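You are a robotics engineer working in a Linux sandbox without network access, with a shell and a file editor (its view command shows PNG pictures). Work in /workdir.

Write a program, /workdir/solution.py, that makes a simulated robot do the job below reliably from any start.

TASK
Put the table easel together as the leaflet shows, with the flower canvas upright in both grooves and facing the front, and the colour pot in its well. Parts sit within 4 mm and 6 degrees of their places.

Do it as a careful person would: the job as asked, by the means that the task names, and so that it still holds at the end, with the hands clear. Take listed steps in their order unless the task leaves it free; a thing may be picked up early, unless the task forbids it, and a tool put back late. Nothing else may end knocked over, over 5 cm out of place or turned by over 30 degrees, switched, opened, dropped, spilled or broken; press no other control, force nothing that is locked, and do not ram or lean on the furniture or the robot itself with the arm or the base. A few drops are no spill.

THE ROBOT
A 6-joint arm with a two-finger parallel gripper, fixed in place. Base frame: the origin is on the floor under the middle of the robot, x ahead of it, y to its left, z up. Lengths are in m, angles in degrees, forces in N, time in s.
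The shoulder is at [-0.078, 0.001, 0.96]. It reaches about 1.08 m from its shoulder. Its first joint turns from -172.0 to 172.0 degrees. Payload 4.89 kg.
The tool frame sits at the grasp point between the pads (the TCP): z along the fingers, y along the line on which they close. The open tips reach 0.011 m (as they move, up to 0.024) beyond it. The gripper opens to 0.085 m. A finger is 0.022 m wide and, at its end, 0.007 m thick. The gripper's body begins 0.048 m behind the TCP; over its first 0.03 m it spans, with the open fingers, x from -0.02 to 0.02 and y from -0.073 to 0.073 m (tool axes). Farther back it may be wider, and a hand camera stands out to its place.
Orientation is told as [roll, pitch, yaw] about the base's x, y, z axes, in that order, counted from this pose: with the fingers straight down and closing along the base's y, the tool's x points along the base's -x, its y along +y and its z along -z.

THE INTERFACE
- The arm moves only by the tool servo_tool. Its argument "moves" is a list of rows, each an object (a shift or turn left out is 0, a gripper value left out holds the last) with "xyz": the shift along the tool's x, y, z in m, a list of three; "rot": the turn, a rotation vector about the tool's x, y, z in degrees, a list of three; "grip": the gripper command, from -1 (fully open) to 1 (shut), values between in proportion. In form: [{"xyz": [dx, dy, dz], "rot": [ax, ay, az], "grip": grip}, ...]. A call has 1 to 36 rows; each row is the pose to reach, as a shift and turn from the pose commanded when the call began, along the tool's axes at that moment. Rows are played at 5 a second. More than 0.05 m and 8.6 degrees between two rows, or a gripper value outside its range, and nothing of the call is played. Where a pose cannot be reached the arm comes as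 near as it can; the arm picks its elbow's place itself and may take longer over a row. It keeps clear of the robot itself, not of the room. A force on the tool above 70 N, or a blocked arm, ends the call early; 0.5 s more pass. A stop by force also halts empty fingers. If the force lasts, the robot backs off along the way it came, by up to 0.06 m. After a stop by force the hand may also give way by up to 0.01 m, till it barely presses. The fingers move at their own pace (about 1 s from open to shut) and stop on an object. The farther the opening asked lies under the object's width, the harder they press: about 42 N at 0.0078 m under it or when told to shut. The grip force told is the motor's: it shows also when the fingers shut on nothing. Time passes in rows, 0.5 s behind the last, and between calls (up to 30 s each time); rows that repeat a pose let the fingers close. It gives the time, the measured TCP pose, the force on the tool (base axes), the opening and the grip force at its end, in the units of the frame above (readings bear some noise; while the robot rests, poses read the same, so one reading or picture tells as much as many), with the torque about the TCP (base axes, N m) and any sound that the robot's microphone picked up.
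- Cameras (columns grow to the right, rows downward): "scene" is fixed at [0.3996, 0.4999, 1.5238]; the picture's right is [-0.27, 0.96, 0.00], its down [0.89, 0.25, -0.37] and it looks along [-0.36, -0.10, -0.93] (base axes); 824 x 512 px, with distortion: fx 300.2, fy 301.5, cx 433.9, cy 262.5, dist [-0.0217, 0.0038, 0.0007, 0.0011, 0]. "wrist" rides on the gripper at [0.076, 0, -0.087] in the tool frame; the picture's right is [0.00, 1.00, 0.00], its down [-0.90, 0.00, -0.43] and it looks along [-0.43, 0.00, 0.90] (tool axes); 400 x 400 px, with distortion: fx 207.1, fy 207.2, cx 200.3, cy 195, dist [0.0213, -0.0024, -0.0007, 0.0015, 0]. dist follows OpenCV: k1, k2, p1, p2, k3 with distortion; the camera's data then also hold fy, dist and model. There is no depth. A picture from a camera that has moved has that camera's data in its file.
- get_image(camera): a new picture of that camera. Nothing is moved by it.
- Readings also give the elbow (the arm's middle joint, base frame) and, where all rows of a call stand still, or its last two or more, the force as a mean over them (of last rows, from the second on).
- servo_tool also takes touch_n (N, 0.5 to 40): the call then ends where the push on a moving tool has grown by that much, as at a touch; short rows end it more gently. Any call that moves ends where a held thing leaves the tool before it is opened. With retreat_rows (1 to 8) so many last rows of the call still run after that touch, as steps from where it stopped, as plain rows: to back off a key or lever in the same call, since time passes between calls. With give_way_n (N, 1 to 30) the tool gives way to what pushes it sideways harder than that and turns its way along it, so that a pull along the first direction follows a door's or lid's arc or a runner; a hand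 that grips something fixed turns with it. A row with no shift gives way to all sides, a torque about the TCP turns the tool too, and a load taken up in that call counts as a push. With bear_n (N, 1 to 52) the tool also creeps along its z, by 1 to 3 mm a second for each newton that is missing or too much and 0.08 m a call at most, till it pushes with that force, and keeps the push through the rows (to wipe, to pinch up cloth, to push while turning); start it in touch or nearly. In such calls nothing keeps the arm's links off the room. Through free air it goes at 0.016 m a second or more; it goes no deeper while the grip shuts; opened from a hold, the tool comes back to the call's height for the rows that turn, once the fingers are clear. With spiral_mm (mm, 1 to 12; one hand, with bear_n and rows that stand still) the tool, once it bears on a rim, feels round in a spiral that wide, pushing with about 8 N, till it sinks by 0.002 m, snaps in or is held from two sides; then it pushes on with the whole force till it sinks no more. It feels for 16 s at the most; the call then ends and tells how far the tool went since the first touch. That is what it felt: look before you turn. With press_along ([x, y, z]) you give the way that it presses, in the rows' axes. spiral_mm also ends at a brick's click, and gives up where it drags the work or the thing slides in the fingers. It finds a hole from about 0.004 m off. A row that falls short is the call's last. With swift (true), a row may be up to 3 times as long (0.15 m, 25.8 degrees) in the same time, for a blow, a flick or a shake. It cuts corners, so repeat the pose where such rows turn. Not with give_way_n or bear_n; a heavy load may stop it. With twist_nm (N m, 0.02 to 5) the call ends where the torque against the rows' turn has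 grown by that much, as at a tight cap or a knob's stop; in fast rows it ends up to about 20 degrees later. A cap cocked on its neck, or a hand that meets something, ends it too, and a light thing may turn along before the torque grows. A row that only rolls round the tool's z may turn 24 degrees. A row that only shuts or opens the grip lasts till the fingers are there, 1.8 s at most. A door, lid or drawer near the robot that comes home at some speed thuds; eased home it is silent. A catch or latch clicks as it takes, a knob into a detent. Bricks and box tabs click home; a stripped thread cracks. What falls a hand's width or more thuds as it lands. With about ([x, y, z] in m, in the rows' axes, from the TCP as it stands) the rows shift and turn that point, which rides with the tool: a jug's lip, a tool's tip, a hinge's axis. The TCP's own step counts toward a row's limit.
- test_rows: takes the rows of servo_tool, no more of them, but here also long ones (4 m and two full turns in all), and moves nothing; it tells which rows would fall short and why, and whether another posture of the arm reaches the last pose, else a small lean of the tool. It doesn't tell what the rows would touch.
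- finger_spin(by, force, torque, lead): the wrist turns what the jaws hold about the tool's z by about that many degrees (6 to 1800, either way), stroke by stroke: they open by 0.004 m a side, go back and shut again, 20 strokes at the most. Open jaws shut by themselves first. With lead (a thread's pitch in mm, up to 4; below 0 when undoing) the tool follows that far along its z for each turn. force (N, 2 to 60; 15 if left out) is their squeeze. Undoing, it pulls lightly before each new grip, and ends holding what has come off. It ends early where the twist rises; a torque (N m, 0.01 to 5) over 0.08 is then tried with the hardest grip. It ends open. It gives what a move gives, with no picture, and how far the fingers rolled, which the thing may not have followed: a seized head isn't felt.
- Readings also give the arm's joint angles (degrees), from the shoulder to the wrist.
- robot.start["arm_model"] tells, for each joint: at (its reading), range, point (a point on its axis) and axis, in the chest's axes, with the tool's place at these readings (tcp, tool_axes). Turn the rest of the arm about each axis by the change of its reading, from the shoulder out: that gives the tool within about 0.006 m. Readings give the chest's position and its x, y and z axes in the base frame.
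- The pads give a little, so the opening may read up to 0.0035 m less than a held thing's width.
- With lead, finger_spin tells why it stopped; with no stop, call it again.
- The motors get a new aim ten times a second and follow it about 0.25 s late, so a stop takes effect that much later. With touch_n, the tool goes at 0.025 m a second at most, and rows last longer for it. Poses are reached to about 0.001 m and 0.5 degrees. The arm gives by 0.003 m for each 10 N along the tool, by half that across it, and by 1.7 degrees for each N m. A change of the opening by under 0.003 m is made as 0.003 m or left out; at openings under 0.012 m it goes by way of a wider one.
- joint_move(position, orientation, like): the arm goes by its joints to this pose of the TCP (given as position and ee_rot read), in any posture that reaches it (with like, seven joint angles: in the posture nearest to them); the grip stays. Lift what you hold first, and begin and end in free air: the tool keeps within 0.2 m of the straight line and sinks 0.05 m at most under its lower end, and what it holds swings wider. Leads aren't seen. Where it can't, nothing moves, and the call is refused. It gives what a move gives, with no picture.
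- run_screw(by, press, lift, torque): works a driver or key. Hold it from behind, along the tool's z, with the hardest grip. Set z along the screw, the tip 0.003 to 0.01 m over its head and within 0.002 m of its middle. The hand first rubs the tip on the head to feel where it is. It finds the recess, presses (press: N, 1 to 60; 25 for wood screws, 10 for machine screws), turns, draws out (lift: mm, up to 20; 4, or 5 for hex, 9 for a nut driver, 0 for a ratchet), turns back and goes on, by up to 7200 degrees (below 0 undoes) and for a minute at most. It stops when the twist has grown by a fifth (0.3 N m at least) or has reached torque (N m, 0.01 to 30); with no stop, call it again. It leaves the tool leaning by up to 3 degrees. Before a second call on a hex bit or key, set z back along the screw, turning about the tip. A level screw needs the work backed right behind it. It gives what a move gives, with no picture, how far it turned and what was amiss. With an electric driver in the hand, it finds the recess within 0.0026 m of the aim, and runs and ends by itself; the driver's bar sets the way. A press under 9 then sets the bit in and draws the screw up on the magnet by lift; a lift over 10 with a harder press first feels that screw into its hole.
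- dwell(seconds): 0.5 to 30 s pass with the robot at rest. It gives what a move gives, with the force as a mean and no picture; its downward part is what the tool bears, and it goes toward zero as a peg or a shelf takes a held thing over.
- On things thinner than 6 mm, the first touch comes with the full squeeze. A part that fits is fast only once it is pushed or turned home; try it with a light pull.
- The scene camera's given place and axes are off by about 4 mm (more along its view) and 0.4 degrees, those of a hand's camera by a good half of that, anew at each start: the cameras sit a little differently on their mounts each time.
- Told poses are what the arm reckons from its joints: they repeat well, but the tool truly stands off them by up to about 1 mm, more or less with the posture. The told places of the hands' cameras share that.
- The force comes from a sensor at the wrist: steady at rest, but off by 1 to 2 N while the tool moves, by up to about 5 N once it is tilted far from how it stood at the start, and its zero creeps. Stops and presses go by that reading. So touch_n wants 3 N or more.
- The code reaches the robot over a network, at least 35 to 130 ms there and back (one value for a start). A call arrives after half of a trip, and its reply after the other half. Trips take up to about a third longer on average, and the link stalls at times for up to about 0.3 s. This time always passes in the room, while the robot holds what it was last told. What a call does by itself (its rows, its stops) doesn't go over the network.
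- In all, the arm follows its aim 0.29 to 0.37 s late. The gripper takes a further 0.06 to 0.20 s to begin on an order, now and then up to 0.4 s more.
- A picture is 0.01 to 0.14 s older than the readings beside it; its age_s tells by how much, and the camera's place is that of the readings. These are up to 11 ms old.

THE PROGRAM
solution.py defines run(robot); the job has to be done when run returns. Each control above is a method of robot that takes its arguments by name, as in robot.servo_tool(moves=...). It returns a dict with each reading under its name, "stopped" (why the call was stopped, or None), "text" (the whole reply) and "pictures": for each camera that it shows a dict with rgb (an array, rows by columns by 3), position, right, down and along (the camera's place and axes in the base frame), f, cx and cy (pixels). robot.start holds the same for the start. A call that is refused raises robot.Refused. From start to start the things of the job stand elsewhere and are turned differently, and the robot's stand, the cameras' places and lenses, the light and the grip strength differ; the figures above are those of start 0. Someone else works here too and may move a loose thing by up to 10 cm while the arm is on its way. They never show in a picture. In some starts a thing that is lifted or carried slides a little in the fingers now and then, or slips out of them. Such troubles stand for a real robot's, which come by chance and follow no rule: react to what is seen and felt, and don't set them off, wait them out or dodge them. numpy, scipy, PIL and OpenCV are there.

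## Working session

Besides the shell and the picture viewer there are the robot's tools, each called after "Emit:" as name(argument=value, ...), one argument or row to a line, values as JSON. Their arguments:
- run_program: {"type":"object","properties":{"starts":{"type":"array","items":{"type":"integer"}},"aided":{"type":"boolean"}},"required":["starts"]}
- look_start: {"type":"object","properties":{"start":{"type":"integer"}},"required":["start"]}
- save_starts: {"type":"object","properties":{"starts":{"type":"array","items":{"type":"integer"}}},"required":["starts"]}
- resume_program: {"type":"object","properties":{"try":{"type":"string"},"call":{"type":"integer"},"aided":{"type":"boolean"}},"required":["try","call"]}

Start 0 reads:
clock: 0.0
position: [-0.0708, 0.5496, 1.0056]
ee_rot: [0.0, 0.0, 0.0]
wrist_force: [0.0, 0.0, 0.0]
torque: [0.0, 0.0, 0.0]
finger_gap: 0.0851
finger_force: 0.0
joint angles: [89.7, 10.7, 0.0, 98.7, 109.4, 90.0, 89.7]
elbow: [0.053, 0.079, 1.3779]
chest position: [-0.0, 0.0, 0.9598]
chest axes: [[1.0, -0.0002, 0.0], [0.0002, 1.0, 0.0], [0.0, 0.0, 1.0]]
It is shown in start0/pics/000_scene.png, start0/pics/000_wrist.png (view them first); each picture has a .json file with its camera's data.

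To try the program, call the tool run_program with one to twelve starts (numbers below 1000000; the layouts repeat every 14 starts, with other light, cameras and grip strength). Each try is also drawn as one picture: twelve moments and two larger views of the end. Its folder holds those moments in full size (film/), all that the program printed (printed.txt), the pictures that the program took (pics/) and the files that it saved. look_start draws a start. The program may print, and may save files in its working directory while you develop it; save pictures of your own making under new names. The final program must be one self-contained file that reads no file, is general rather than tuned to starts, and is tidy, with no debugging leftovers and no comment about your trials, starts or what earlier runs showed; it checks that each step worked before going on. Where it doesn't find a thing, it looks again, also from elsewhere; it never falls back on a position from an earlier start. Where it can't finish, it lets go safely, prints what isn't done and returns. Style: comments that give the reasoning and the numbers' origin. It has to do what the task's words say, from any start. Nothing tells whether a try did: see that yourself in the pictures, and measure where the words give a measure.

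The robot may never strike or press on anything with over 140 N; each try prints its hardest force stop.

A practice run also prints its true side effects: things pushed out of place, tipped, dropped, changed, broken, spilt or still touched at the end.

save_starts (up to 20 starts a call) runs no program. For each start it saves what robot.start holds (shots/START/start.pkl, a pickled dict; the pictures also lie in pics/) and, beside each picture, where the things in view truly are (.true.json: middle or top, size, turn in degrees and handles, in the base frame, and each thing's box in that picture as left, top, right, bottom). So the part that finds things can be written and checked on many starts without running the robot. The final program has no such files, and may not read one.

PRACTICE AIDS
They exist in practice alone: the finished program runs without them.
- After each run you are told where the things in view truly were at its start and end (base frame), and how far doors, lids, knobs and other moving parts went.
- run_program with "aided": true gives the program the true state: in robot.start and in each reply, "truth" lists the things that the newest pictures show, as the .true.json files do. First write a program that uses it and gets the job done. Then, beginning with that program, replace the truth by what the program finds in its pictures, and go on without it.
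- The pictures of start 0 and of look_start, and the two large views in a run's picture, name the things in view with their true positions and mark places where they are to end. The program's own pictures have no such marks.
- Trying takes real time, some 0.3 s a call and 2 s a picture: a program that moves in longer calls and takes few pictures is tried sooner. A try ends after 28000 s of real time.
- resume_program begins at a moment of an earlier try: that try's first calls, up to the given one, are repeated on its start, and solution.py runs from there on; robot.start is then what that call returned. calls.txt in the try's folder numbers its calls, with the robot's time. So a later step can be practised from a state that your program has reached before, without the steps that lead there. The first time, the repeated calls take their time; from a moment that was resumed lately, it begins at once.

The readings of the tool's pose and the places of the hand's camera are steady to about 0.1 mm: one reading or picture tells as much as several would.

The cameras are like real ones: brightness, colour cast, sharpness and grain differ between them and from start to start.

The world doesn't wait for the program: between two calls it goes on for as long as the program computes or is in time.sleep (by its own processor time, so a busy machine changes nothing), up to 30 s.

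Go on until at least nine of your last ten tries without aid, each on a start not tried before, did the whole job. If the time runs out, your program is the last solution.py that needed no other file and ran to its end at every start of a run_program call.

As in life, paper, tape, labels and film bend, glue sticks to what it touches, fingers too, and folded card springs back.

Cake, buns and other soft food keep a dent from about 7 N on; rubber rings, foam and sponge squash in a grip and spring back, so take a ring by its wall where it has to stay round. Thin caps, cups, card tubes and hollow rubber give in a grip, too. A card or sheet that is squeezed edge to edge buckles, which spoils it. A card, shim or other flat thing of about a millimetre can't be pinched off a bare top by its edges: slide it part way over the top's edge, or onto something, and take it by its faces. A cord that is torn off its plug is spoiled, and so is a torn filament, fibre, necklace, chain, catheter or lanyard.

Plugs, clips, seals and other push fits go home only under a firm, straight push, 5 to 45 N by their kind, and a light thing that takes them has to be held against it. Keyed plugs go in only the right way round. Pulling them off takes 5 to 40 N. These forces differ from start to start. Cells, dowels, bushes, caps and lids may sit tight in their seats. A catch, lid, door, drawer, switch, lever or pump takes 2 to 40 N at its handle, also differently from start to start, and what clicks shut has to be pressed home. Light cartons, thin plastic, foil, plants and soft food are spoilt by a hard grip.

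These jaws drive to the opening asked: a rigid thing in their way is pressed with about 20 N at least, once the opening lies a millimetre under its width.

```bash
cd /workdir; ls -laR . | head -50; cat start0/pics/*.json; nproc; free -g; python3 -V; pip list 2>/dev/null
```

```text
.:
total 16
drwxr-xr-x  4 agent agent 4096 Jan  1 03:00 .
drwxr-xr-x 22 root  root  4096 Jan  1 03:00 ..
drwxr-xr-x  2 agent agent 4096 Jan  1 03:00 pics
drwxr-xr-x  3 agent agent 4096 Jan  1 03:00 start0

./pics:
total 8
drwxr-xr-x 2 agent agent 4096 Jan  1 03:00 .
drwxr-xr-x 4 agent agent 4096 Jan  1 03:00 ..

./start0:
total 12
drwxr-xr-x 3 agent agent 4096 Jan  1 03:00 .
drwxr-xr-x 4 agent agent 4096 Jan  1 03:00 ..
drwxr-xr-x 2 agent agent 4096 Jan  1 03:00 pics

./start0/pics:
total 700
drwxr-xr-x 2 agent agent   4096 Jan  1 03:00 .
drwxr-xr-x 3 agent agent   4096 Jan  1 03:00 ..
-rw-r--r-- 1 agent agent    275 Jan  1  1970 000_scene.json
-rw-r--r-- 1 agent agent 515259 Jan  1  1970 000_scene.png
-rw-r--r-- 1 agent agent    275 Jan  1  1970 000_wrist.json
-rw-r--r-- 1 agent agent 183303 Jan  1  1970 000_wrist.png
{"position": [0.3996, 0.4999, 1.5238], "right": [-0.2719, 0.9623, 0.0], "down": [0.8922, 0.252, -0.3748], "along": [-0.3607, -0.1019, -0.9271], "f": 300.2, "cx": 433.9, "cy": 262.5, "fy": 301.5, "dist": [-0.0217, 0.0038, 0.0007, 0.0011, 0], "model": "radial", "age_s": 0.104}{"position": [-0.146, 0.5488, 1.0913], "right": [-0.0009, 1.0, 0.0024], "down": [0.9021, -0.0002, 0.4315], "along": [0.4315, 0.0026, -0.9021], "f": 207.1, "cx": 200.3, "cy": 195.0, "fy": 207.2, "dist": [0.0213, -0.0024, -0.0007, 0.0015, 0], "model": "radial", "age_s": 0.031}2
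               total        used        free      shared  buff/cache   available
Mem:               3           0           3           0           0           3
Swap:              0           0           0
Python 3.13.15
```

View /workdir/start0/pics/000_scene.png

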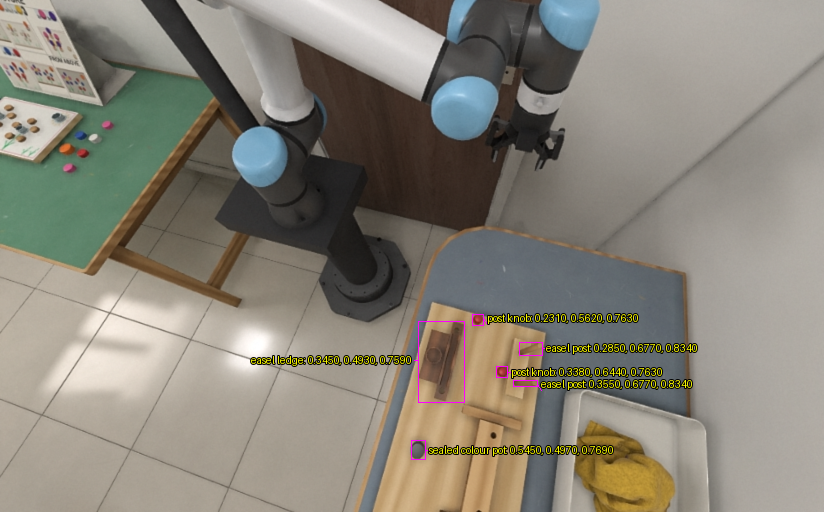

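View /workdir/start0/pics/000_wrist.png

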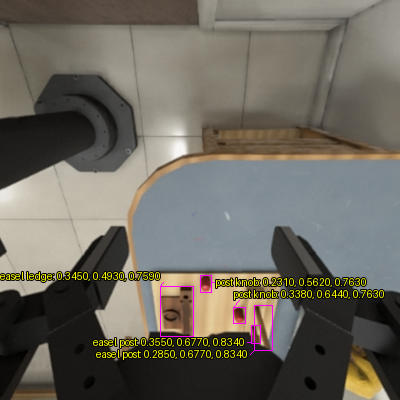

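Emit:
save_starts(
  starts=[0,1,2,3,4,5,6,7,8,9,10,11,12,13],
)

```text
shots/0: start.pkl, pics/000_scene.true.json, pics/000_wrist.true.json
shots/1: start.pkl, pics/000_scene.true.json, pics/000_wrist.true.json
shots/2: start.pkl, pics/000_scene.true.json, pics/000_wrist.true.json
shots/3: start.pkl, pics/000_scene.true.json, pics/000_wrist.true.json
shots/4: start.pkl, pics/000_scene.true.json, pics/000_wrist.true.json
shots/5: start.pkl, pics/000_scene.true.json, pics/000_wrist.true.json
shots/6: start.pkl, pics/000_scene.true.json, pics/000_wrist.true.json
shots/7: start.pkl, pics/000_scene.true.json, pics/000_wrist.true.json
shots/8: start.pkl, pics/000_scene.true.json, pics/000_wrist.true.json
shots/9: start.pkl, pics/000_scene.true.json, pics/000_wrist.true.json
shots/10: start.pkl, pics/000_scene.true.json, pics/000_wrist.true.json
shots/11: start.pkl, pics/000_scene.true.json, pics/000_wrist.true.json
shots/12: start.pkl, pics/000_scene.true.json, pics/000_wrist.true.json
shots/13: start.pkl, pics/000_scene.true.json, pics/000_wrist.true.json
```

Emit:
look_start(
  start=1,
)

```text
clock: 0.0
position: [0.4473, 0.3258, 1.0135]
ee_rot: [0.0, 0.1, 0.0]
wrist_force: [0.0, 0.0, 0.0]
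torque: [0.0, 0.0, 0.0]
finger_gap: 0.0851
finger_force: 0.1
joint angles: [24.7, 2.4, 0.0, 106.8, 109.2, 89.9, 24.7]
elbow: [0.0729, 0.014, 1.385]
chest position: [-0.0001, 0.0, 0.96]
chest axes: [[1.0, -0.0002, 0.0], [0.0002, 1.0, 0.0], [0.0, 0.0, 1.0]]
pictures: runs/002_start1/pics/000_scene.png, runs/002_start1/pics/000_wrist.png
```

```bash
cd /workdir; ls -R shots/0 runs; cat shots/0/pics/*.true.json; echo; cat shots/1/pics/*.true.json; python3 -c "
import pickle
d=pickle.load(open('shots/0/start.pkl','rb'))
for k,v in d.items():
    if k=='pictures':
        for c,p in v.items(): print(c,{a:(b if a!='rgb' else b.shape) for a,b in p.items()})
    else: print(k,repr(v))
"; python3 -c "import cv2,scipy,numpy;print(cv2.__version__,scipy.__version__,numpy.__version__)"; which gcc g++ cc
```

```text
runs:
002_start1

runs/002_start1:
pics

runs/002_start1/pics:
000_scene.json
000_scene.png
000_wrist.json
000_wrist.png

shots/0:
pics
start.pkl

shots/0/pics:
000_scene.json
000_scene.png
000_scene.true.json
000_wrist.json
000_wrist.png
000_wrist.true.json
{"time_s": 0.0, "things": [{"name": "easel post", "centre": [0.355, 0.677, 0.834], "size": [0.012, 0.012, 0.17], "yaw": 0.0, "tilt": 0, "foot_top_z": [0.749, 0.919], "box": [513, 380, 537, 386]}, {"name": "post knob", "centre": [0.231, 0.562, 0.763], "size": [0.024, 0.024, 0.028], "yaw": 74.0, "tilt": 0, "foot_top_z": [0.749, 0.777], "box": [472, 314, 483, 325]}, {"name": "easel post", "centre": [0.285, 0.677, 0.834], "size": [0.012, 0.012, 0.17], "yaw": 0.0, "tilt": 0, "foot_top_z": [0.749, 0.919], "box": [519, 342, 542, 355]}, {"name": "post knob", "centre": [0.338, 0.644, 0.763], "size": [0.024, 0.024, 0.028], "yaw": -180.0, "tilt": 0, "foot_top_z": [0.749, 0.777], "box": [496, 366, 507, 377]}, {"name": "easel ledge",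 "centre": [0.345, 0.493, 0.759], "size": [0.184, 0.076, 0.02], "yaw": 0.0, "tilt": 0, "foot_top_z": [0.749, 0.769], "box": [418, 321, 464, 402]}, {"name": "sealed colour pot", "centre": [0.545, 0.497, 0.769], "size": [0.031, 0.031, 0.04], "yaw": 0.0, "tilt": 0, "foot_top_z": [0.749, 0.788], "box": [411, 440, 425, 459]}]}{"time_s": 0.0, "things": [{"name": "easel post", "centre": [0.355, 0.677, 0.834], "size": [0.012, 0.012, 0.17], "yaw": 0.0, "tilt": 0, "foot_top_z": [0.749, 0.919], "box": [251, 325, 260, 343]}, {"name": "post knob", "centre": [0.231, 0.562, 0.763], "size": [0.024, 0.024, 0.028], "yaw": 74.0, "tilt": 0, "foot_top_z": [0.749, 0.777], "box": [200, 275, 211, 292]}, {"name": "easel post", "centre": [0.285, 0.677, 0.834], "size": [0.012, 0.012, 0.17], "yaw": 0.0, "tilt": 0, "foot_top_z": [0.749, 0.919], "box": [254, 305, 272, 350]}, {"name": "post knob", "centre": [0.338, 0.644, 0.763], "size": [0.024, 0.024, 0.028], "yaw": -180.0, "tilt": 0, "foot_top_z": [0.749, 0.777], "box": [233, 307, 245, 323]}, {"name": "easel ledge", "centre": [0.345, 0.493, 0.759], "size": [0.184, 0.076, 0.02], "yaw": 0.0, "tilt": 0, "foot_top_z": [0.749, 0.769], "box": [160, 286, 193, 336]}, {"name": "sealed colour pot", "centre": [0.545, 0.497, 0.769], "size": [0.031, 0.031, 0.04], "yaw": 0.0, "tilt": 0, "foot_top_z": [0.749, 0.788]}]}
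{"time_s": 0.0, "things": [{"name": "easel post", "centre": [0.305, 0.527, 0.834], "size": [0.012, 0.012, 0.17], "yaw": 0.0, "tilt": 0, "foot_top_z": [0.749, 0.919], "box": [511, 258, 534, 291]}, {"name": "post knob", "centre": [0.122, 0.365, 0.754], "size": [0.024, 0.024, 0.028], "yaw": 95.0, "tilt": 0, "foot_top_z": [0.74, 0.768], "box": [584, 388, 601, 402]}, {"name": "easel post", "centre": [0.235, 0.527, 0.834], "size": [0.012, 0.012, 0.17], "yaw": 0.0, "tilt": 0, "foot_top_z": [0.749, 0.919], "box": [509, 298, 532, 325]}, {"name": "post knob", "centre": [0.313, 0.616, 0.754], "size": [0.024, 0.024, 0.028], "yaw": 66.0, "tilt": 0, "foot_top_z": [0.74, 0.768], "box": [463, 276, 475, 290]}, {"name": "easel ledge", "centre": [0.254, 0.349, 0.759], "size": [0.184, 0.076, 0.02], "yaw": 108.0, "tilt": 0, "foot_top_z": [0.749, 0.769], "box": [556, 303, 652, 354]}, {"name": "flower canvas", "centre": [0.735, 0.502, 0.794], "size": [0.12, 0.012, 0.09], "yaw": -90.0, "tilt": 0, "foot_top_z": [0.749, 0.839], "box": [506, 95, 566, 127]}, {"name": "clamp bar", "centre": [0.761, 0.353, 0.759], "size": [0.184, 0.028, 0.02], "yaw": -5.0, "tilt": 0, "foot_top_z": [0.749, 0.769], "box": [583, 89, 602, 153]}, {"name": "sealed colour pot", "centre": [0.495, 0.347, 0.769], "size": [0.031, 0.031, 0.04], "yaw": 0.0, "tilt": 0, "foot_top_z": [0.749, 0.788], "box": [590, 205, 610, 226]}, {"name": "easel work board", "centre": [0.495, 0.437, 0.759], "size": [0.66, 0.3, 0.039], "yaw": 0.0, "tilt": 0, "foot_top_z": [0.74, 0.779], "box": [477, 96, 632, 377]}, {"name": "easel foot", "centre": [0.495, 0.489, 0.767], "size": [0.23, 0.135, 0.036], "yaw": 0.0, "tilt": 0, "foot_top_z": [0.749, 0.785], "box": [499, 162, 566, 263]}]}{"time_s": 0.0, "things": [{"name": "easel post", "centre": [0.305, 0.527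, 0.834], "size": [0.012, 0.012, 0.17], "yaw": 0.0, "tilt": 0, "foot_top_z": [0.749, 0.919], "box": [353, 12, 410, 44]}, {"name": "post knob", "centre": [0.122, 0.365, 0.754], "size": [0.024, 0.024, 0.028], "yaw": 95.0, "tilt": 0, "foot_top_z": [0.74, 0.768]}, {"name": "easel post", "centre": [0.235, 0.527, 0.834], "size": [0.012, 0.012, 0.17], "yaw": 0.0, "tilt": 0, "foot_top_z": [0.749, 0.919]}, {"name": "post knob", "centre": [0.313, 0.616, 0.754], "size": [0.024, 0.024, 0.028], "yaw": 66.0, "tilt": 0, "foot_top_z": [0.74, 0.768], "box": [392, 39, 409, 61]}, {"name": "easel ledge", "centre": [0.254, 0.349, 0.759], "size": [0.184, 0.076, 0.02], "yaw": 108.0, "tilt": 0, "foot_top_z": [0.749, 0.769], "box": [140, -12, 270, 46]}, {"name": "flower canvas", "centre": [0.735, 0.502, 0.794], "size": [0.12, 0.012, 0.09], "yaw": -90.0, "tilt": 0, "foot_top_z": [0.749, 0.839], "box": [250, 274, 294, 310]}, {"name": "clamp bar", "centre": [0.761, 0.353, 0.759], "size": [0.184, 0.028, 0.02], "yaw": -5.0, "tilt": 0, "foot_top_z": [0.749, 0.769], "box": [201, 251, 223, 314]}, {"name": "sealed colour pot", "centre": [0.495, 0.347, 0.769], "size": [0.031, 0.031, 0.04], "yaw": 0.0, "tilt": 0, "foot_top_z": [0.749, 0.788], "box": [202, 165, 221, 189]}, {"name": "easel work board", "centre": [0.495, 0.437, 0.759], "size": [0.66, 0.3, 0.039], "yaw": 0.0, "tilt": 0, "foot_top_z": [0.74, 0.779], "box": [171, -15, 406, 300]}, {"name": "easel foot", "centre": [0.495, 0.489, 0.767], "size": [0.23, 0.135, 0.036], "yaw": 0.0, "tilt": 0, "foot_top_z": [0.749, 0.785], "box": [247, 103, 357, 232]}]}stopped None
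text 'clock: 0.0\nposition: [-0.0708, 0.5496, 1.0056]\nee_rot: [0.0, 0.0, 0.0]\nwrist_force: [0.0, 0.0, 0.0]\ntorque: [0.0, 0.0, 0.0]\nfinger_gap: 0.0851\nfinger_force: 0.0\njoint angles: [89.7, 10.7, 0.0, 98.7, 109.4, 90.0, 89.7]\nelbow: [0.053, 0.079, 1.3779]\nchest position: [-0.0, 0.0, 0.9598]\nchest axes: [[1.0, -0.0002, 0.0], [0.0002, 1.0, 0.0], [0.0, 0.0, 1.0]]'
clock 0.0
position [-0.0708, 0.5496, 1.0056]
ee_rot [0.0, 0.0, 0.0]
wrist_force [0.0, 0.0, 0.0]
torque [0.0, 0.0, 0.0]
finger_gap 0.0851
finger_force 0.0
joint angles [89.7, 10.7, 0.0, 98.7, 109.4, 90.0, 89.7]
elbow [0.053, 0.079, 1.3779]
chest position [-0.0, 0.0, 0.9598]
chest axes [[1.0, -0.0002, 0.0], [0.0002, 1.0, 0.0], [0.0, 0.0, 1.0]]
scene {'position': array([0.3996, 0.4999, 1.5238]), 'right': array([-0.2719,  0.9623,  0.    ]), 'down': array([ 0.8922,  0.252 , -0.3748]), 'along': array([-0.3607, -0.1019, -0.9271]), 'f': 300.2, 'cx': 433.9, 'cy': 262.5, 'fy': 301.5, 'dist': array([-0.0217,  0.0038,  0.0007,  0.0011,  0.    ]), 'model': 'radial', 'age_s': 0.104, 'rgb': (512, 824, 3)}
wrist {'position': array([-0.146 ,  0.5488,  1.0913]), 'right': array([-9.0e-04,  1.0e+00,  2.4e-03]), 'down': array([ 9.021e-01, -2.000e-04,  4.315e-01]), 'along': array([ 0.4315,  0.0026, -0.9021]), 'f': 207.1, 'cx': 200.3, 'cy': 195.0, 'fy': 207.2, 'dist': array([ 0.0213, -0.0024, -0.0007,  0.0015,  0.    ]), 'model': 'radial', 'age_s': 0.031, 'rgb': (400, 400, 3)}
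arm_model {'at': [89.68, 10.7, 0.0, 98.7, 109.44, 90.03, 89.68], 'range': [[-170.0, 170.0], [-95.0, 112.0], [0.0, 0.0], [2.0, 164.0], [-66.0, 273.0], [-170.0, 170.0], [-175.0, 175.0]], 'point': [[0.06, 0.0, 0.0], [-0.078, 0.0008, 0.0], [-0.078, 0.0008, 0.0], [0.0534, 0.079, 0.4176], [0.0555, 0.4487, 0.2874], [-0.0715, 0.4494, 0.2874], [-0.0709, 0.5495, 0.1875]], 'axis': [[0.0, 0.0, 1.0], [-1.0, 0.0055, 0.0], [0.0, 0.0, 0.0], [-1.0, 0.0055, 0.0], [1.0, -0.0055, 0.0], [-0.0055, -1.0, -0.0008], [0.0005, 0.0008, -1.0]], 'slides': [False, False, False, False, False, False, False], 'tcp': [-0.0709, 0.5496, 0.0455], 'tool_axes': [[-1.0, 0.0, -0.0005], [0.0, 1.0, 0.0008], [0.0005, 0.0008, -1.0]]}
4.12.0 1.16.1 2.3.5which: no gcc in (/usr/local/sbin:/usr/local/bin:/usr/sbin:/usr/bin:/sbin:/bin)
which: no g++ in (/usr/local/sbin:/usr/local/bin:/usr/sbin:/usr/bin:/sbin:/bin)
which: no cc in (/usr/local/sbin:/usr/local/bin:/usr/sbin:/usr/bin:/sbin:/bin)
```

View /workdir/runs/002_start1/pics/000_scene.png

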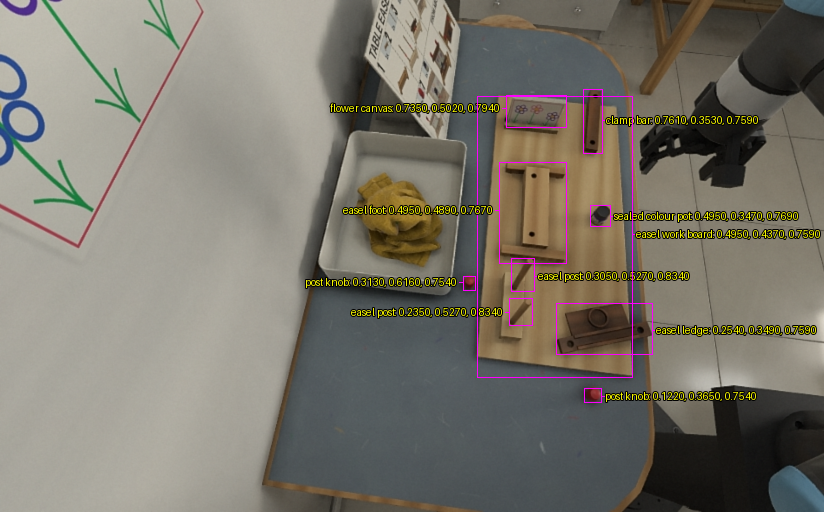

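View /workdir/runs/002_start1/pics/000_wrist.png

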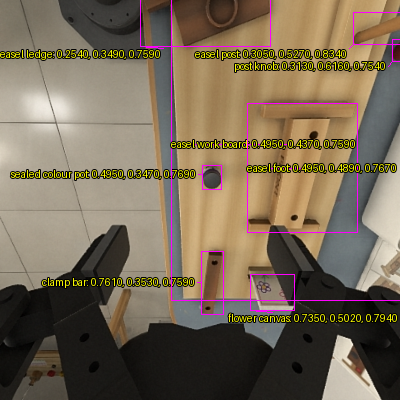

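```bash
cd /workdir; mkdir -p tmp; cat > tmp/m.py <<'E'
import cv2,numpy as np,json,pickle
for k in range(0,14,4):
    ims=[cv2.imread(f'shots/{s}/pics/000_scene.png') for s in range(k,min(k+4,14))]
    while len(ims)<4: ims.append(ims[0]*0)
    cv2.imwrite(f'tmp/sc{k}.png',np.vstack([np.hstack(ims[:2]),np.hstack(ims[2:])]))
ims=[cv2.imread(f'shots/{s}/pics/000_wrist.png') for s in range(14)]
ims+= [ims[0]*0]
cv2.imwrite('tmp/wr.png',np.vstack([np.hstack(ims[i:i+5]) for i in (0,5,10)]))
for s in range(14):
    d=pickle.load(open(f'shots/{s}/start.pkl','rb'))
    print('==',s,d['position'],d['ee_rot'],d['joint angles'],d['chest position'],d['pictures']['scene']['position'],d['pictures']['scene']['f'],d['pictures']['scene']['rgb'].shape,d['pictures']['wrist']['f'])
    T={}
    for c in('scene','wrist'):
        for t in json.load(open(f'shots/{s}/pics/000_{c}.true.json'))['things']:
            T[(t['name'],tuple(t['centre']))]=t
    for k in sorted(T):
        t=T[k];print('   ',t['name'],t['centre'],t['size'],t['yaw'],t['tilt'],t['foot_top_z'],{a:b for a,b in t.items() if a not in('name','centre','size','yaw','tilt','foot_top_z','box')} or '')
E
python3 tmp/m.py
```

```text
== 0 [-0.0708, 0.5496, 1.0056] [0.0, 0.0, 0.0] [89.7, 10.7, 0.0, 98.7, 109.4, 90.0, 89.7] [-0.0, 0.0, 0.9598] [0.3996 0.4999 1.5238] 300.2 (512, 824, 3) 207.1
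    easel ledge [0.345, 0.493, 0.759] [0.184, 0.076, 0.02] 0.0 0 [0.749, 0.769] 
    easel post [0.285, 0.677, 0.834] [0.012, 0.012, 0.17] 0.0 0 [0.749, 0.919] 
    easel post [0.355, 0.677, 0.834] [0.012, 0.012, 0.17] 0.0 0 [0.749, 0.919] 
    post knob [0.231, 0.562, 0.763] [0.024, 0.024, 0.028] 74.0 0 [0.749, 0.777] 
    post knob [0.338, 0.644, 0.763] [0.024, 0.024, 0.028] -180.0 0 [0.749, 0.777] 
    sealed colour pot [0.545, 0.497, 0.769] [0.031, 0.031, 0.04] 0.0 0 [0.749, 0.788] 
== 1 [0.4473, 0.3258, 1.0135] [0.0, 0.1, 0.0] [24.7, 2.4, 0.0, 106.8, 109.2, 89.9, 24.7] [-0.0001, 0.0, 0.96] [0.0504 0.6501 1.5238] 393.0 (512, 824, 3) 207.1
    clamp bar [0.761, 0.353, 0.759] [0.184, 0.028, 0.02] -5.0 0 [0.749, 0.769] 
    easel foot [0.495, 0.489, 0.767] [0.23, 0.135, 0.036] 0.0 0 [0.749, 0.785] 
    easel ledge [0.254, 0.349, 0.759] [0.184, 0.076, 0.02] 108.0 0 [0.749, 0.769] 
    easel post [0.235, 0.527, 0.834] [0.012, 0.012, 0.17] 0.0 0 [0.749, 0.919] 
    easel post [0.305, 0.527, 0.834] [0.012, 0.012, 0.17] 0.0 0 [0.749, 0.919] 
    easel work board [0.495, 0.437, 0.759] [0.66, 0.3, 0.039] 0.0 0 [0.74, 0.779] 
    flower canvas [0.735, 0.502, 0.794] [0.12, 0.012, 0.09] -90.0 0 [0.749, 0.839] 
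    post knob [0.122, 0.365, 0.754] [0.024, 0.024, 0.028] 95.0 0 [0.74, 0.768] 
    post knob [0.313, 0.616, 0.754] [0.024, 0.024, 0.028] 66.0 0 [0.74, 0.768] 
    sealed colour pot [0.495, 0.347, 0.769] [0.031, 0.031, 0.04] 0.0 0 [0.749, 0.788] 
== 2 [0.2536, 0.4251, 1.0907] [0.0, 0.0, 0.0] [48.9, -5.6, 0.0, 102.9, 97.4, 90.0, 48.9] [-0.0002, 0.0, 0.9599] [0.0506 0.6496 1.364 ] 369.3 (512, 824, 3) 207.1
    clamp bar [0.785, 0.643, 0.757] [0.184, 0.028, 0.02] 116.0 11 [0.738, 0.777] 
    easel foot [0.445, 0.639, 0.767] [0.23, 0.135, 0.036] 0.0 0 [0.749, 0.785] 
    easel ledge [0.245, 0.493, 0.759] [0.184, 0.076, 0.02] 0.0 0 [0.749, 0.769] 
    easel post [0.185, 0.677, 0.834] [0.012, 0.012, 0.17] 0.0 0 [0.749, 0.919] 
    easel post [0.255, 0.677, 0.834] [0.012, 0.012, 0.17] 0.0 0 [0.749, 0.919] 
    easel work board [0.445, 0.587, 0.759] [0.66, 0.3, 0.039] 0.0 0 [0.74, 0.779] 
    flower canvas [0.685, 0.652, 0.794] [0.12, 0.012, 0.09] -90.0 0 [0.749, 0.839] 
    post knob [0.152, 0.73, 0.763] [0.024, 0.024, 0.028] 147.0 0 [0.749, 0.777] 
    post knob [0.289, 0.76, 0.752] [0.024, 0.024, 0.028] 174.0 90 [0.736, 0.768] 
    sealed colour pot [0.425, 0.482, 0.769] [0.031, 0.031, 0.04] -77.0 0 [0.749, 0.788] 
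== 3 [0.469, 0.3072, 1.0953] [0.0, -0.1, -0.1] [21.7, 0.5, 0.0, 96.4, 97.1, 90.0, 21.8] [-0.0, 0.0001, 0.96] [0.2208 0.5003 1.3632] 303.7 (512, 824, 3) 207.1
    clamp bar [0.757, 0.584, 0.759] [0.184, 0.028, 0.02] -113.0 0 [0.749, 0.769] 
    easel ledge [0.183, 0.545, 0.759] [0.184, 0.076, 0.02] 171.0 0 [0.749, 0.769] 
    easel post [0.185, 0.727, 0.834] [0.012, 0.012, 0.17] 0.0 0 [0.749, 0.919] 
    easel post [0.255, 0.727, 0.834] [0.012, 0.012, 0.17] 0.0 0 [0.749, 0.919] 
    flower canvas [0.685, 0.702, 0.794] [0.12, 0.012, 0.09] -90.0 0 [0.749, 0.839] 
    post knob [0.133, 0.759, 0.763] [0.024, 0.024, 0.028] -151.0 0 [0.749, 0.777] 
    post knob [0.254, 0.652, 0.763] [0.024, 0.024, 0.028] 119.0 0 [0.749, 0.777] 
    sealed colour pot [0.465, 0.548, 0.769] [0.031, 0.031, 0.04] 171.0 0 [0.749, 0.788] 
== 4 [0.3833, 0.2872, 1.0302] [0.0, 0.1, 0.1] [23.6, -8.9, 0.0, 114.8, 105.8, 90.0, 23.5] [0.0001, 0.0001, 0.9601] [0.0505 0.5003 1.5239] 415.6 (512, 824, 3) 207.1
    clamp bar [0.798, 0.447, 0.759] [0.184, 0.028, 0.02] -33.0 0 [0.749, 0.769] 
    easel foot [0.545, 0.589, 0.767] [0.23, 0.135, 0.036] 0.0 0 [0.749, 0.785] 
    easel ledge [0.345, 0.443, 0.759] [0.184, 0.076, 0.02] 0.0 0 [0.749, 0.769] 
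    easel post [0.285, 0.627, 0.834] [0.012, 0.012, 0.17] 0.0 0 [0.749, 0.919] 
    easel post [0.355, 0.627, 0.834] [0.012, 0.012, 0.17] 0.0 0 [0.749, 0.919] 
    easel work board [0.545, 0.537, 0.759] [0.66, 0.3, 0.039] 0.0 0 [0.74, 0.779] 
    flower canvas [0.785, 0.602, 0.794] [0.12, 0.012, 0.09] -90.0 0 [0.749, 0.839] 
    post knob [0.159, 0.649, 0.754] [0.024, 0.024, 0.028] 74.0 0 [0.74, 0.768] 
    post knob [0.327, 0.521, 0.763] [0.024, 0.024, 0.028] 151.0 0 [0.749, 0.777] 
    sealed colour pot [0.545, 0.447, 0.769] [0.031, 0.031, 0.04] 0.0 0 [0.749, 0.788] 
== 5 [0.2499, 0.4134, 1.1061] [0.0, 0.0, 0.0] [48.2, -7.6, 0.0, 102.4, 94.9, 90.0, 48.2] [0.0001, -0.0, 0.9599] [ 0.2208 -0.4993  1.3643] 355.6 (512, 824, 3) 207.1
    clamp bar [0.746, 0.393, 0.759] [0.184, 0.028, 0.02] -45.0 0 [0.749, 0.769] 
    easel foot [0.445, 0.539, 0.767] [0.23, 0.135, 0.036] 0.0 0 [0.749, 0.785] 
    easel ledge [0.216, 0.39, 0.759] [0.184, 0.076, 0.02] -153.0 0 [0.749, 0.769] 
    easel post [0.185, 0.577, 0.834] [0.012, 0.012, 0.17] 0.0 0 [0.749, 0.919] 
    easel post [0.255, 0.577, 0.834] [0.012, 0.012, 0.17] 0.0 0 [0.749, 0.919] 
    easel work board [0.445, 0.487, 0.759] [0.66, 0.3, 0.039] 0.0 0 [0.74, 0.779] 
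    flower canvas [0.685, 0.552, 0.794] [0.12, 0.012, 0.09] -90.0 0 [0.749, 0.839] 
    post knob [0.068, 0.627, 0.754] [0.024, 0.024, 0.028] 132.0 0 [0.74, 0.768] 
    post knob [0.295, 0.499, 0.763] [0.024, 0.024, 0.028] 2.0 0 [0.749, 0.777] 
    sealed colour pot [0.445, 0.397, 0.769] [0.031, 0.031, 0.04] 0.0 0 [0.749, 0.788] 
== 6 [0.1991, 0.4094, 1.0512] [0.0, 0.0, 0.0] [53.2, -9.7, 0.0, 112.3, 102.7, 90.0, 53.2] [-0.0001, -0.0, 0.9601] [ 0.4    -0.4988  1.3648] 441.3 (512, 824, 3) 207.1
    clamp bar [0.695, 0.397, 0.759] [0.184, 0.028, 0.02] 0.0 0 [0.749, 0.769] 
    easel foot [0.495, 0.539, 0.767] [0.23, 0.135, 0.036] 0.0 0 [0.749, 0.785] 
    easel ledge [0.263, 0.372, 0.759] [0.184, 0.076, 0.02] 173.0 0 [0.749, 0.769] 
    easel post [0.235, 0.577, 0.834] [0.012, 0.012, 0.17] 0.0 0 [0.749, 0.919] 
    easel post [0.305, 0.577, 0.834] [0.012, 0.012, 0.17] 0.0 0 [0.749, 0.919] 
    easel work board [0.495, 0.487, 0.759] [0.66, 0.3, 0.039] 0.0 0 [0.74, 0.779] 
    flower canvas [0.735, 0.552, 0.794] [0.12, 0.012, 0.09] -90.0 0 [0.749, 0.839] 
    post knob [0.144, 0.469, 0.752] [0.024, 0.024, 0.028] 100.0 89 [0.735, 0.769] 
    post knob [0.3, 0.467, 0.763] [0.024, 0.024, 0.028] -169.0 0 [0.749, 0.777] 
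    sealed colour pot [0.495, 0.397, 0.769] [0.031, 0.031, 0.04] 0.0 0 [0.749, 0.788] 
== 7 [0.4514, 0.2844, 1.0335] [0.0, 0.0, 0.0] [19.9, -1.5, 0.0, 107.7, 106.2, 90.0, 19.9] [-0.0001, -0.0002, 0.96] [ 0.4005 -0.4993  1.3642] 367.2 (512, 824, 3) 207.1
    clamp bar [0.749, 0.395, 0.759] [0.184, 0.028, 0.02] 35.0 0 [0.749, 0.769] 
    easel foot [0.495, 0.539, 0.767] [0.23, 0.135, 0.036] 0.0 0 [0.749, 0.785] 
    easel ledge [0.295, 0.393, 0.759] [0.184, 0.076, 0.02] 0.0 0 [0.749, 0.769] 
    easel post [0.235, 0.577, 0.834] [0.012, 0.012, 0.17] 0.0 0 [0.749, 0.919] 
    easel post [0.305, 0.577, 0.834] [0.012, 0.012, 0.17] 0.0 0 [0.749, 0.919] 
    easel work board [0.495, 0.487, 0.759] [0.66, 0.3, 0.039] 0.0 0 [0.74, 0.779] 
    flower canvas [0.735, 0.552, 0.794] [0.12, 0.012, 0.09] -90.0 0 [0.749, 0.839] 
    post knob [0.171, 0.406, 0.763] [0.024, 0.024, 0.028] -36.0 0 [0.749, 0.777] 
    post knob [0.294, 0.54, 0.763] [0.024, 0.024, 0.028] -15.0 0 [0.749, 0.777] 
    sealed colour pot [0.499, 0.379, 0.769] [0.031, 0.031, 0.04] 16.0 0 [0.749, 0.788] 
== 8 [0.029, 0.4548, 1.0004] [0.1, 0.0, 0.0] [76.8, -4.1, 0.0, 115.2, 111.2, 90.0, 76.8] [-0.0001, -0.0001, 0.96] [ 0.4    -0.6488  1.5246] 429.9 (512, 824, 3) 207.1
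    clamp bar [0.848, 0.417, 0.759] [0.184, 0.028, 0.02] 28.0 0 [0.749, 0.769] 
    easel ledge [0.373, 0.368, 0.759] [0.184, 0.076, 0.02] -159.0 0 [0.749, 0.769] 
    easel post [0.285, 0.577, 0.834] [0.012, 0.012, 0.17] 0.0 0 [0.749, 0.919] 
    easel post [0.355, 0.577, 0.834] [0.012, 0.012, 0.17] 0.0 0 [0.749, 0.919] 
    flower canvas [0.785, 0.552, 0.794] [0.12, 0.012, 0.09] -90.0 0 [0.749, 0.839] 
    post knob [0.182, 0.561, 0.754] [0.024, 0.024, 0.028] 11.0 0 [0.74, 0.768] 
    post knob [0.468, 0.664, 0.752] [0.024, 0.024, 0.028] -178.0 90 [0.738, 0.766] 
    sealed colour pot [0.527, 0.404, 0.769] [0.031, 0.031, 0.04] 36.0 0 [0.749, 0.788] 
== 9 [0.4558, 0.402, 1.0163] [0.0, 0.1, -0.2] [31.7, 10.2, 0.0, 97.6, 107.7, 90.0, 31.9] [0.0002, -0.0001, 0.9598] [ 0.0496 -0.4974  1.3634] 447.9 (512, 824, 3) 207.1
    clamp bar [0.795, 0.447, 0.759] [0.184, 0.028, 0.02] 0.0 0 [0.749, 0.769] 
    easel foot [0.595, 0.589, 0.767] [0.23, 0.135, 0.036] 0.0 0 [0.749, 0.785] 
    easel ledge [0.395, 0.443, 0.759] [0.184, 0.076, 0.02] 0.0 0 [0.749, 0.769] 
    easel post [0.335, 0.627, 0.834] [0.012, 0.012, 0.17] 0.0 0 [0.749, 0.919] 
    easel post [0.405, 0.627, 0.834] [0.012, 0.012, 0.17] 0.0 0 [0.749, 0.919] 
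    easel work board [0.595, 0.537, 0.759] [0.66, 0.3, 0.039] 0.0 0 [0.74, 0.779] 
    flower canvas [0.835, 0.602, 0.794] [0.12, 0.012, 0.09] -90.0 0 [0.749, 0.839] 
    post knob [0.267, 0.521, 0.763] [0.024, 0.024, 0.028] -18.0 0 [0.749, 0.777] 
    post knob [0.487, 0.708, 0.752] [0.024, 0.024, 0.028] 7.0 90 [0.737, 0.767] 
    sealed colour pot [0.595, 0.447, 0.769] [0.031, 0.031, 0.04] 0.0 0 [0.749, 0.788] 
== 10 [0.5835, 0.1414, 1.027] [0.0, 0.1, -0.1] [0.8, 6.8, 0.0, 99.9, 106.7, 90.0, 0.9] [0.0, 0.0, 0.9599] [ 0.2199 -0.6488  1.3647] 434.7 (512, 824, 3) 207.1
    clamp bar [0.841, 0.495, 0.759] [0.184, 0.028, 0.02] 21.0 0 [0.749, 0.769] 
    easel ledge [0.345, 0.493, 0.759] [0.184, 0.076, 0.02] 0.0 0 [0.749, 0.769] 
    easel post [0.285, 0.677, 0.834] [0.012, 0.012, 0.17] 0.0 0 [0.749, 0.919] 
    easel post [0.355, 0.677, 0.834] [0.012, 0.012, 0.17] 0.0 0 [0.749, 0.919] 
    flower canvas [0.785, 0.652, 0.794] [0.12, 0.012, 0.09] -90.0 0 [0.749, 0.839] 
    post knob [0.166, 0.644, 0.754] [0.024, 0.024, 0.028] -109.0 0 [0.74, 0.768] 
    post knob [0.347, 0.575, 0.763] [0.024, 0.024, 0.028] -155.0 0 [0.749, 0.777] 
    sealed colour pot [0.532, 0.503, 0.769] [0.031, 0.031, 0.04] -77.0 0 [0.749, 0.788] 
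== 11 [0.5428, 0.1422, 1.0643] [0.3, -0.2, 0.1] [0.8, 0.0, 0.0, 101.6, 101.8, 89.7, 0.7] [-0.0001, 0.0001, 0.96] [0.0508 0.5001 1.524 ] 362.1 (512, 824, 3) 207.1
    clamp bar [0.836, 0.449, 0.759] [0.184, 0.028, 0.02] -32.0 0 [0.749, 0.769] 
    easel ledge [0.345, 0.443, 0.759] [0.184, 0.076, 0.02] 0.0 0 [0.749, 0.769] 
    easel post [0.285, 0.627, 0.834] [0.012, 0.012, 0.17] 0.0 0 [0.749, 0.919] 
    easel post [0.355, 0.627, 0.834] [0.012, 0.012, 0.17] 0.0 0 [0.749, 0.919] 
    flower canvas [0.785, 0.602, 0.794] [0.12, 0.012, 0.09] -90.0 0 [0.749, 0.839] 
    post knob [0.263, 0.673, 0.763] [0.024, 0.024, 0.028] 171.0 0 [0.749, 0.777] 
    post knob [0.318, 0.582, 0.763] [0.024, 0.024, 0.028] -80.0 0 [0.749, 0.777] 
    sealed colour pot [0.555, 0.449, 0.769] [0.031, 0.031, 0.04] 74.0 0 [0.749, 0.788] 
== 12 [0.2951, 0.4604, 1.0731] [0.0, -0.1, 0.0] [48.0, 1.8, 0.0, 98.5, 100.3, 90.1, 47.9] [-0.0001, -0.0, 0.9598] [ 0.0506 -0.4991  1.5243] 339.3 (512, 824, 3) 207.1
    clamp bar [0.782, 0.469, 0.759] [0.184, 0.028, 0.02] 11.0 0 [0.749, 0.769] 
    easel foot [0.495, 0.589, 0.767] [0.23, 0.135, 0.036] 0.0 0 [0.749, 0.785] 
    easel ledge [0.302, 0.401, 0.759] [0.184, 0.076, 0.02] 16.0 0 [0.749, 0.769] 
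    easel post [0.235, 0.627, 0.834] [0.012, 0.012, 0.17] 0.0 0 [0.749, 0.919] 
    easel post [0.305, 0.627, 0.834] [0.012, 0.012, 0.17] 0.0 0 [0.749, 0.919] 
    easel work board [0.495, 0.537, 0.759] [0.66, 0.3, 0.039] 0.0 0 [0.74, 0.779] 
    flower canvas [0.735, 0.602, 0.794] [0.12, 0.012, 0.09] -90.0 0 [0.749, 0.839] 
    post knob [0.213, 0.59, 0.763] [0.024, 0.024, 0.028] 92.0 0 [0.749, 0.777] 
    post knob [0.499, 0.718, 0.754] [0.024, 0.024, 0.028] 75.0 0 [0.74, 0.768] 
    sealed colour pot [0.495, 0.447, 0.769] [0.031, 0.031, 0.04] 0.0 0 [0.749, 0.788] 
== 13 [0.4803, 0.2767, 1.0771] [0.0, -0.1, 0.1] [17.9, -0.2, 0.0, 99.9, 99.7, 90.1, 17.9] [0.0001, -0.0003, 0.96] [ 0.2206 -0.649   1.3645] 372.7 (512, 824, 3) 207.1
    clamp bar [0.864, 0.27, 0.759] [0.184, 0.028, 0.02] 53.0 0 [0.749, 0.769] 
    easel foot [0.59, 0.456, 0.767] [0.23, 0.135, 0.036] -45.0 0 [0.749, 0.785] 
    easel ledge [0.36, 0.464, 0.759] [0.184, 0.076, 0.02] 124.0 0 [0.749, 0.769] 
    easel post [0.433, 0.666, 0.834] [0.012, 0.012, 0.17] -45.0 0 [0.749, 0.919] 
    easel post [0.482, 0.617, 0.834] [0.012, 0.012, 0.17] -45.0 0 [0.749, 0.919] 
    easel work board [0.553, 0.419, 0.759] [0.66, 0.3, 0.039] -45.0 0 [0.74, 0.779] 
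    flower canvas [0.769, 0.295, 0.794] [0.12, 0.012, 0.09] -135.0 0 [0.749, 0.839] 
    post knob [0.313, 0.708, 0.754] [0.024, 0.024, 0.028] -163.0 0 [0.74, 0.768] 
    post knob [0.578, 0.646, 0.754] [0.024, 0.024, 0.028] -173.0 0 [0.74, 0.768] 
    sealed colour pot [0.489, 0.355, 0.769] [0.031, 0.031, 0.04] -45.0 0 [0.749, 0.788] 
```

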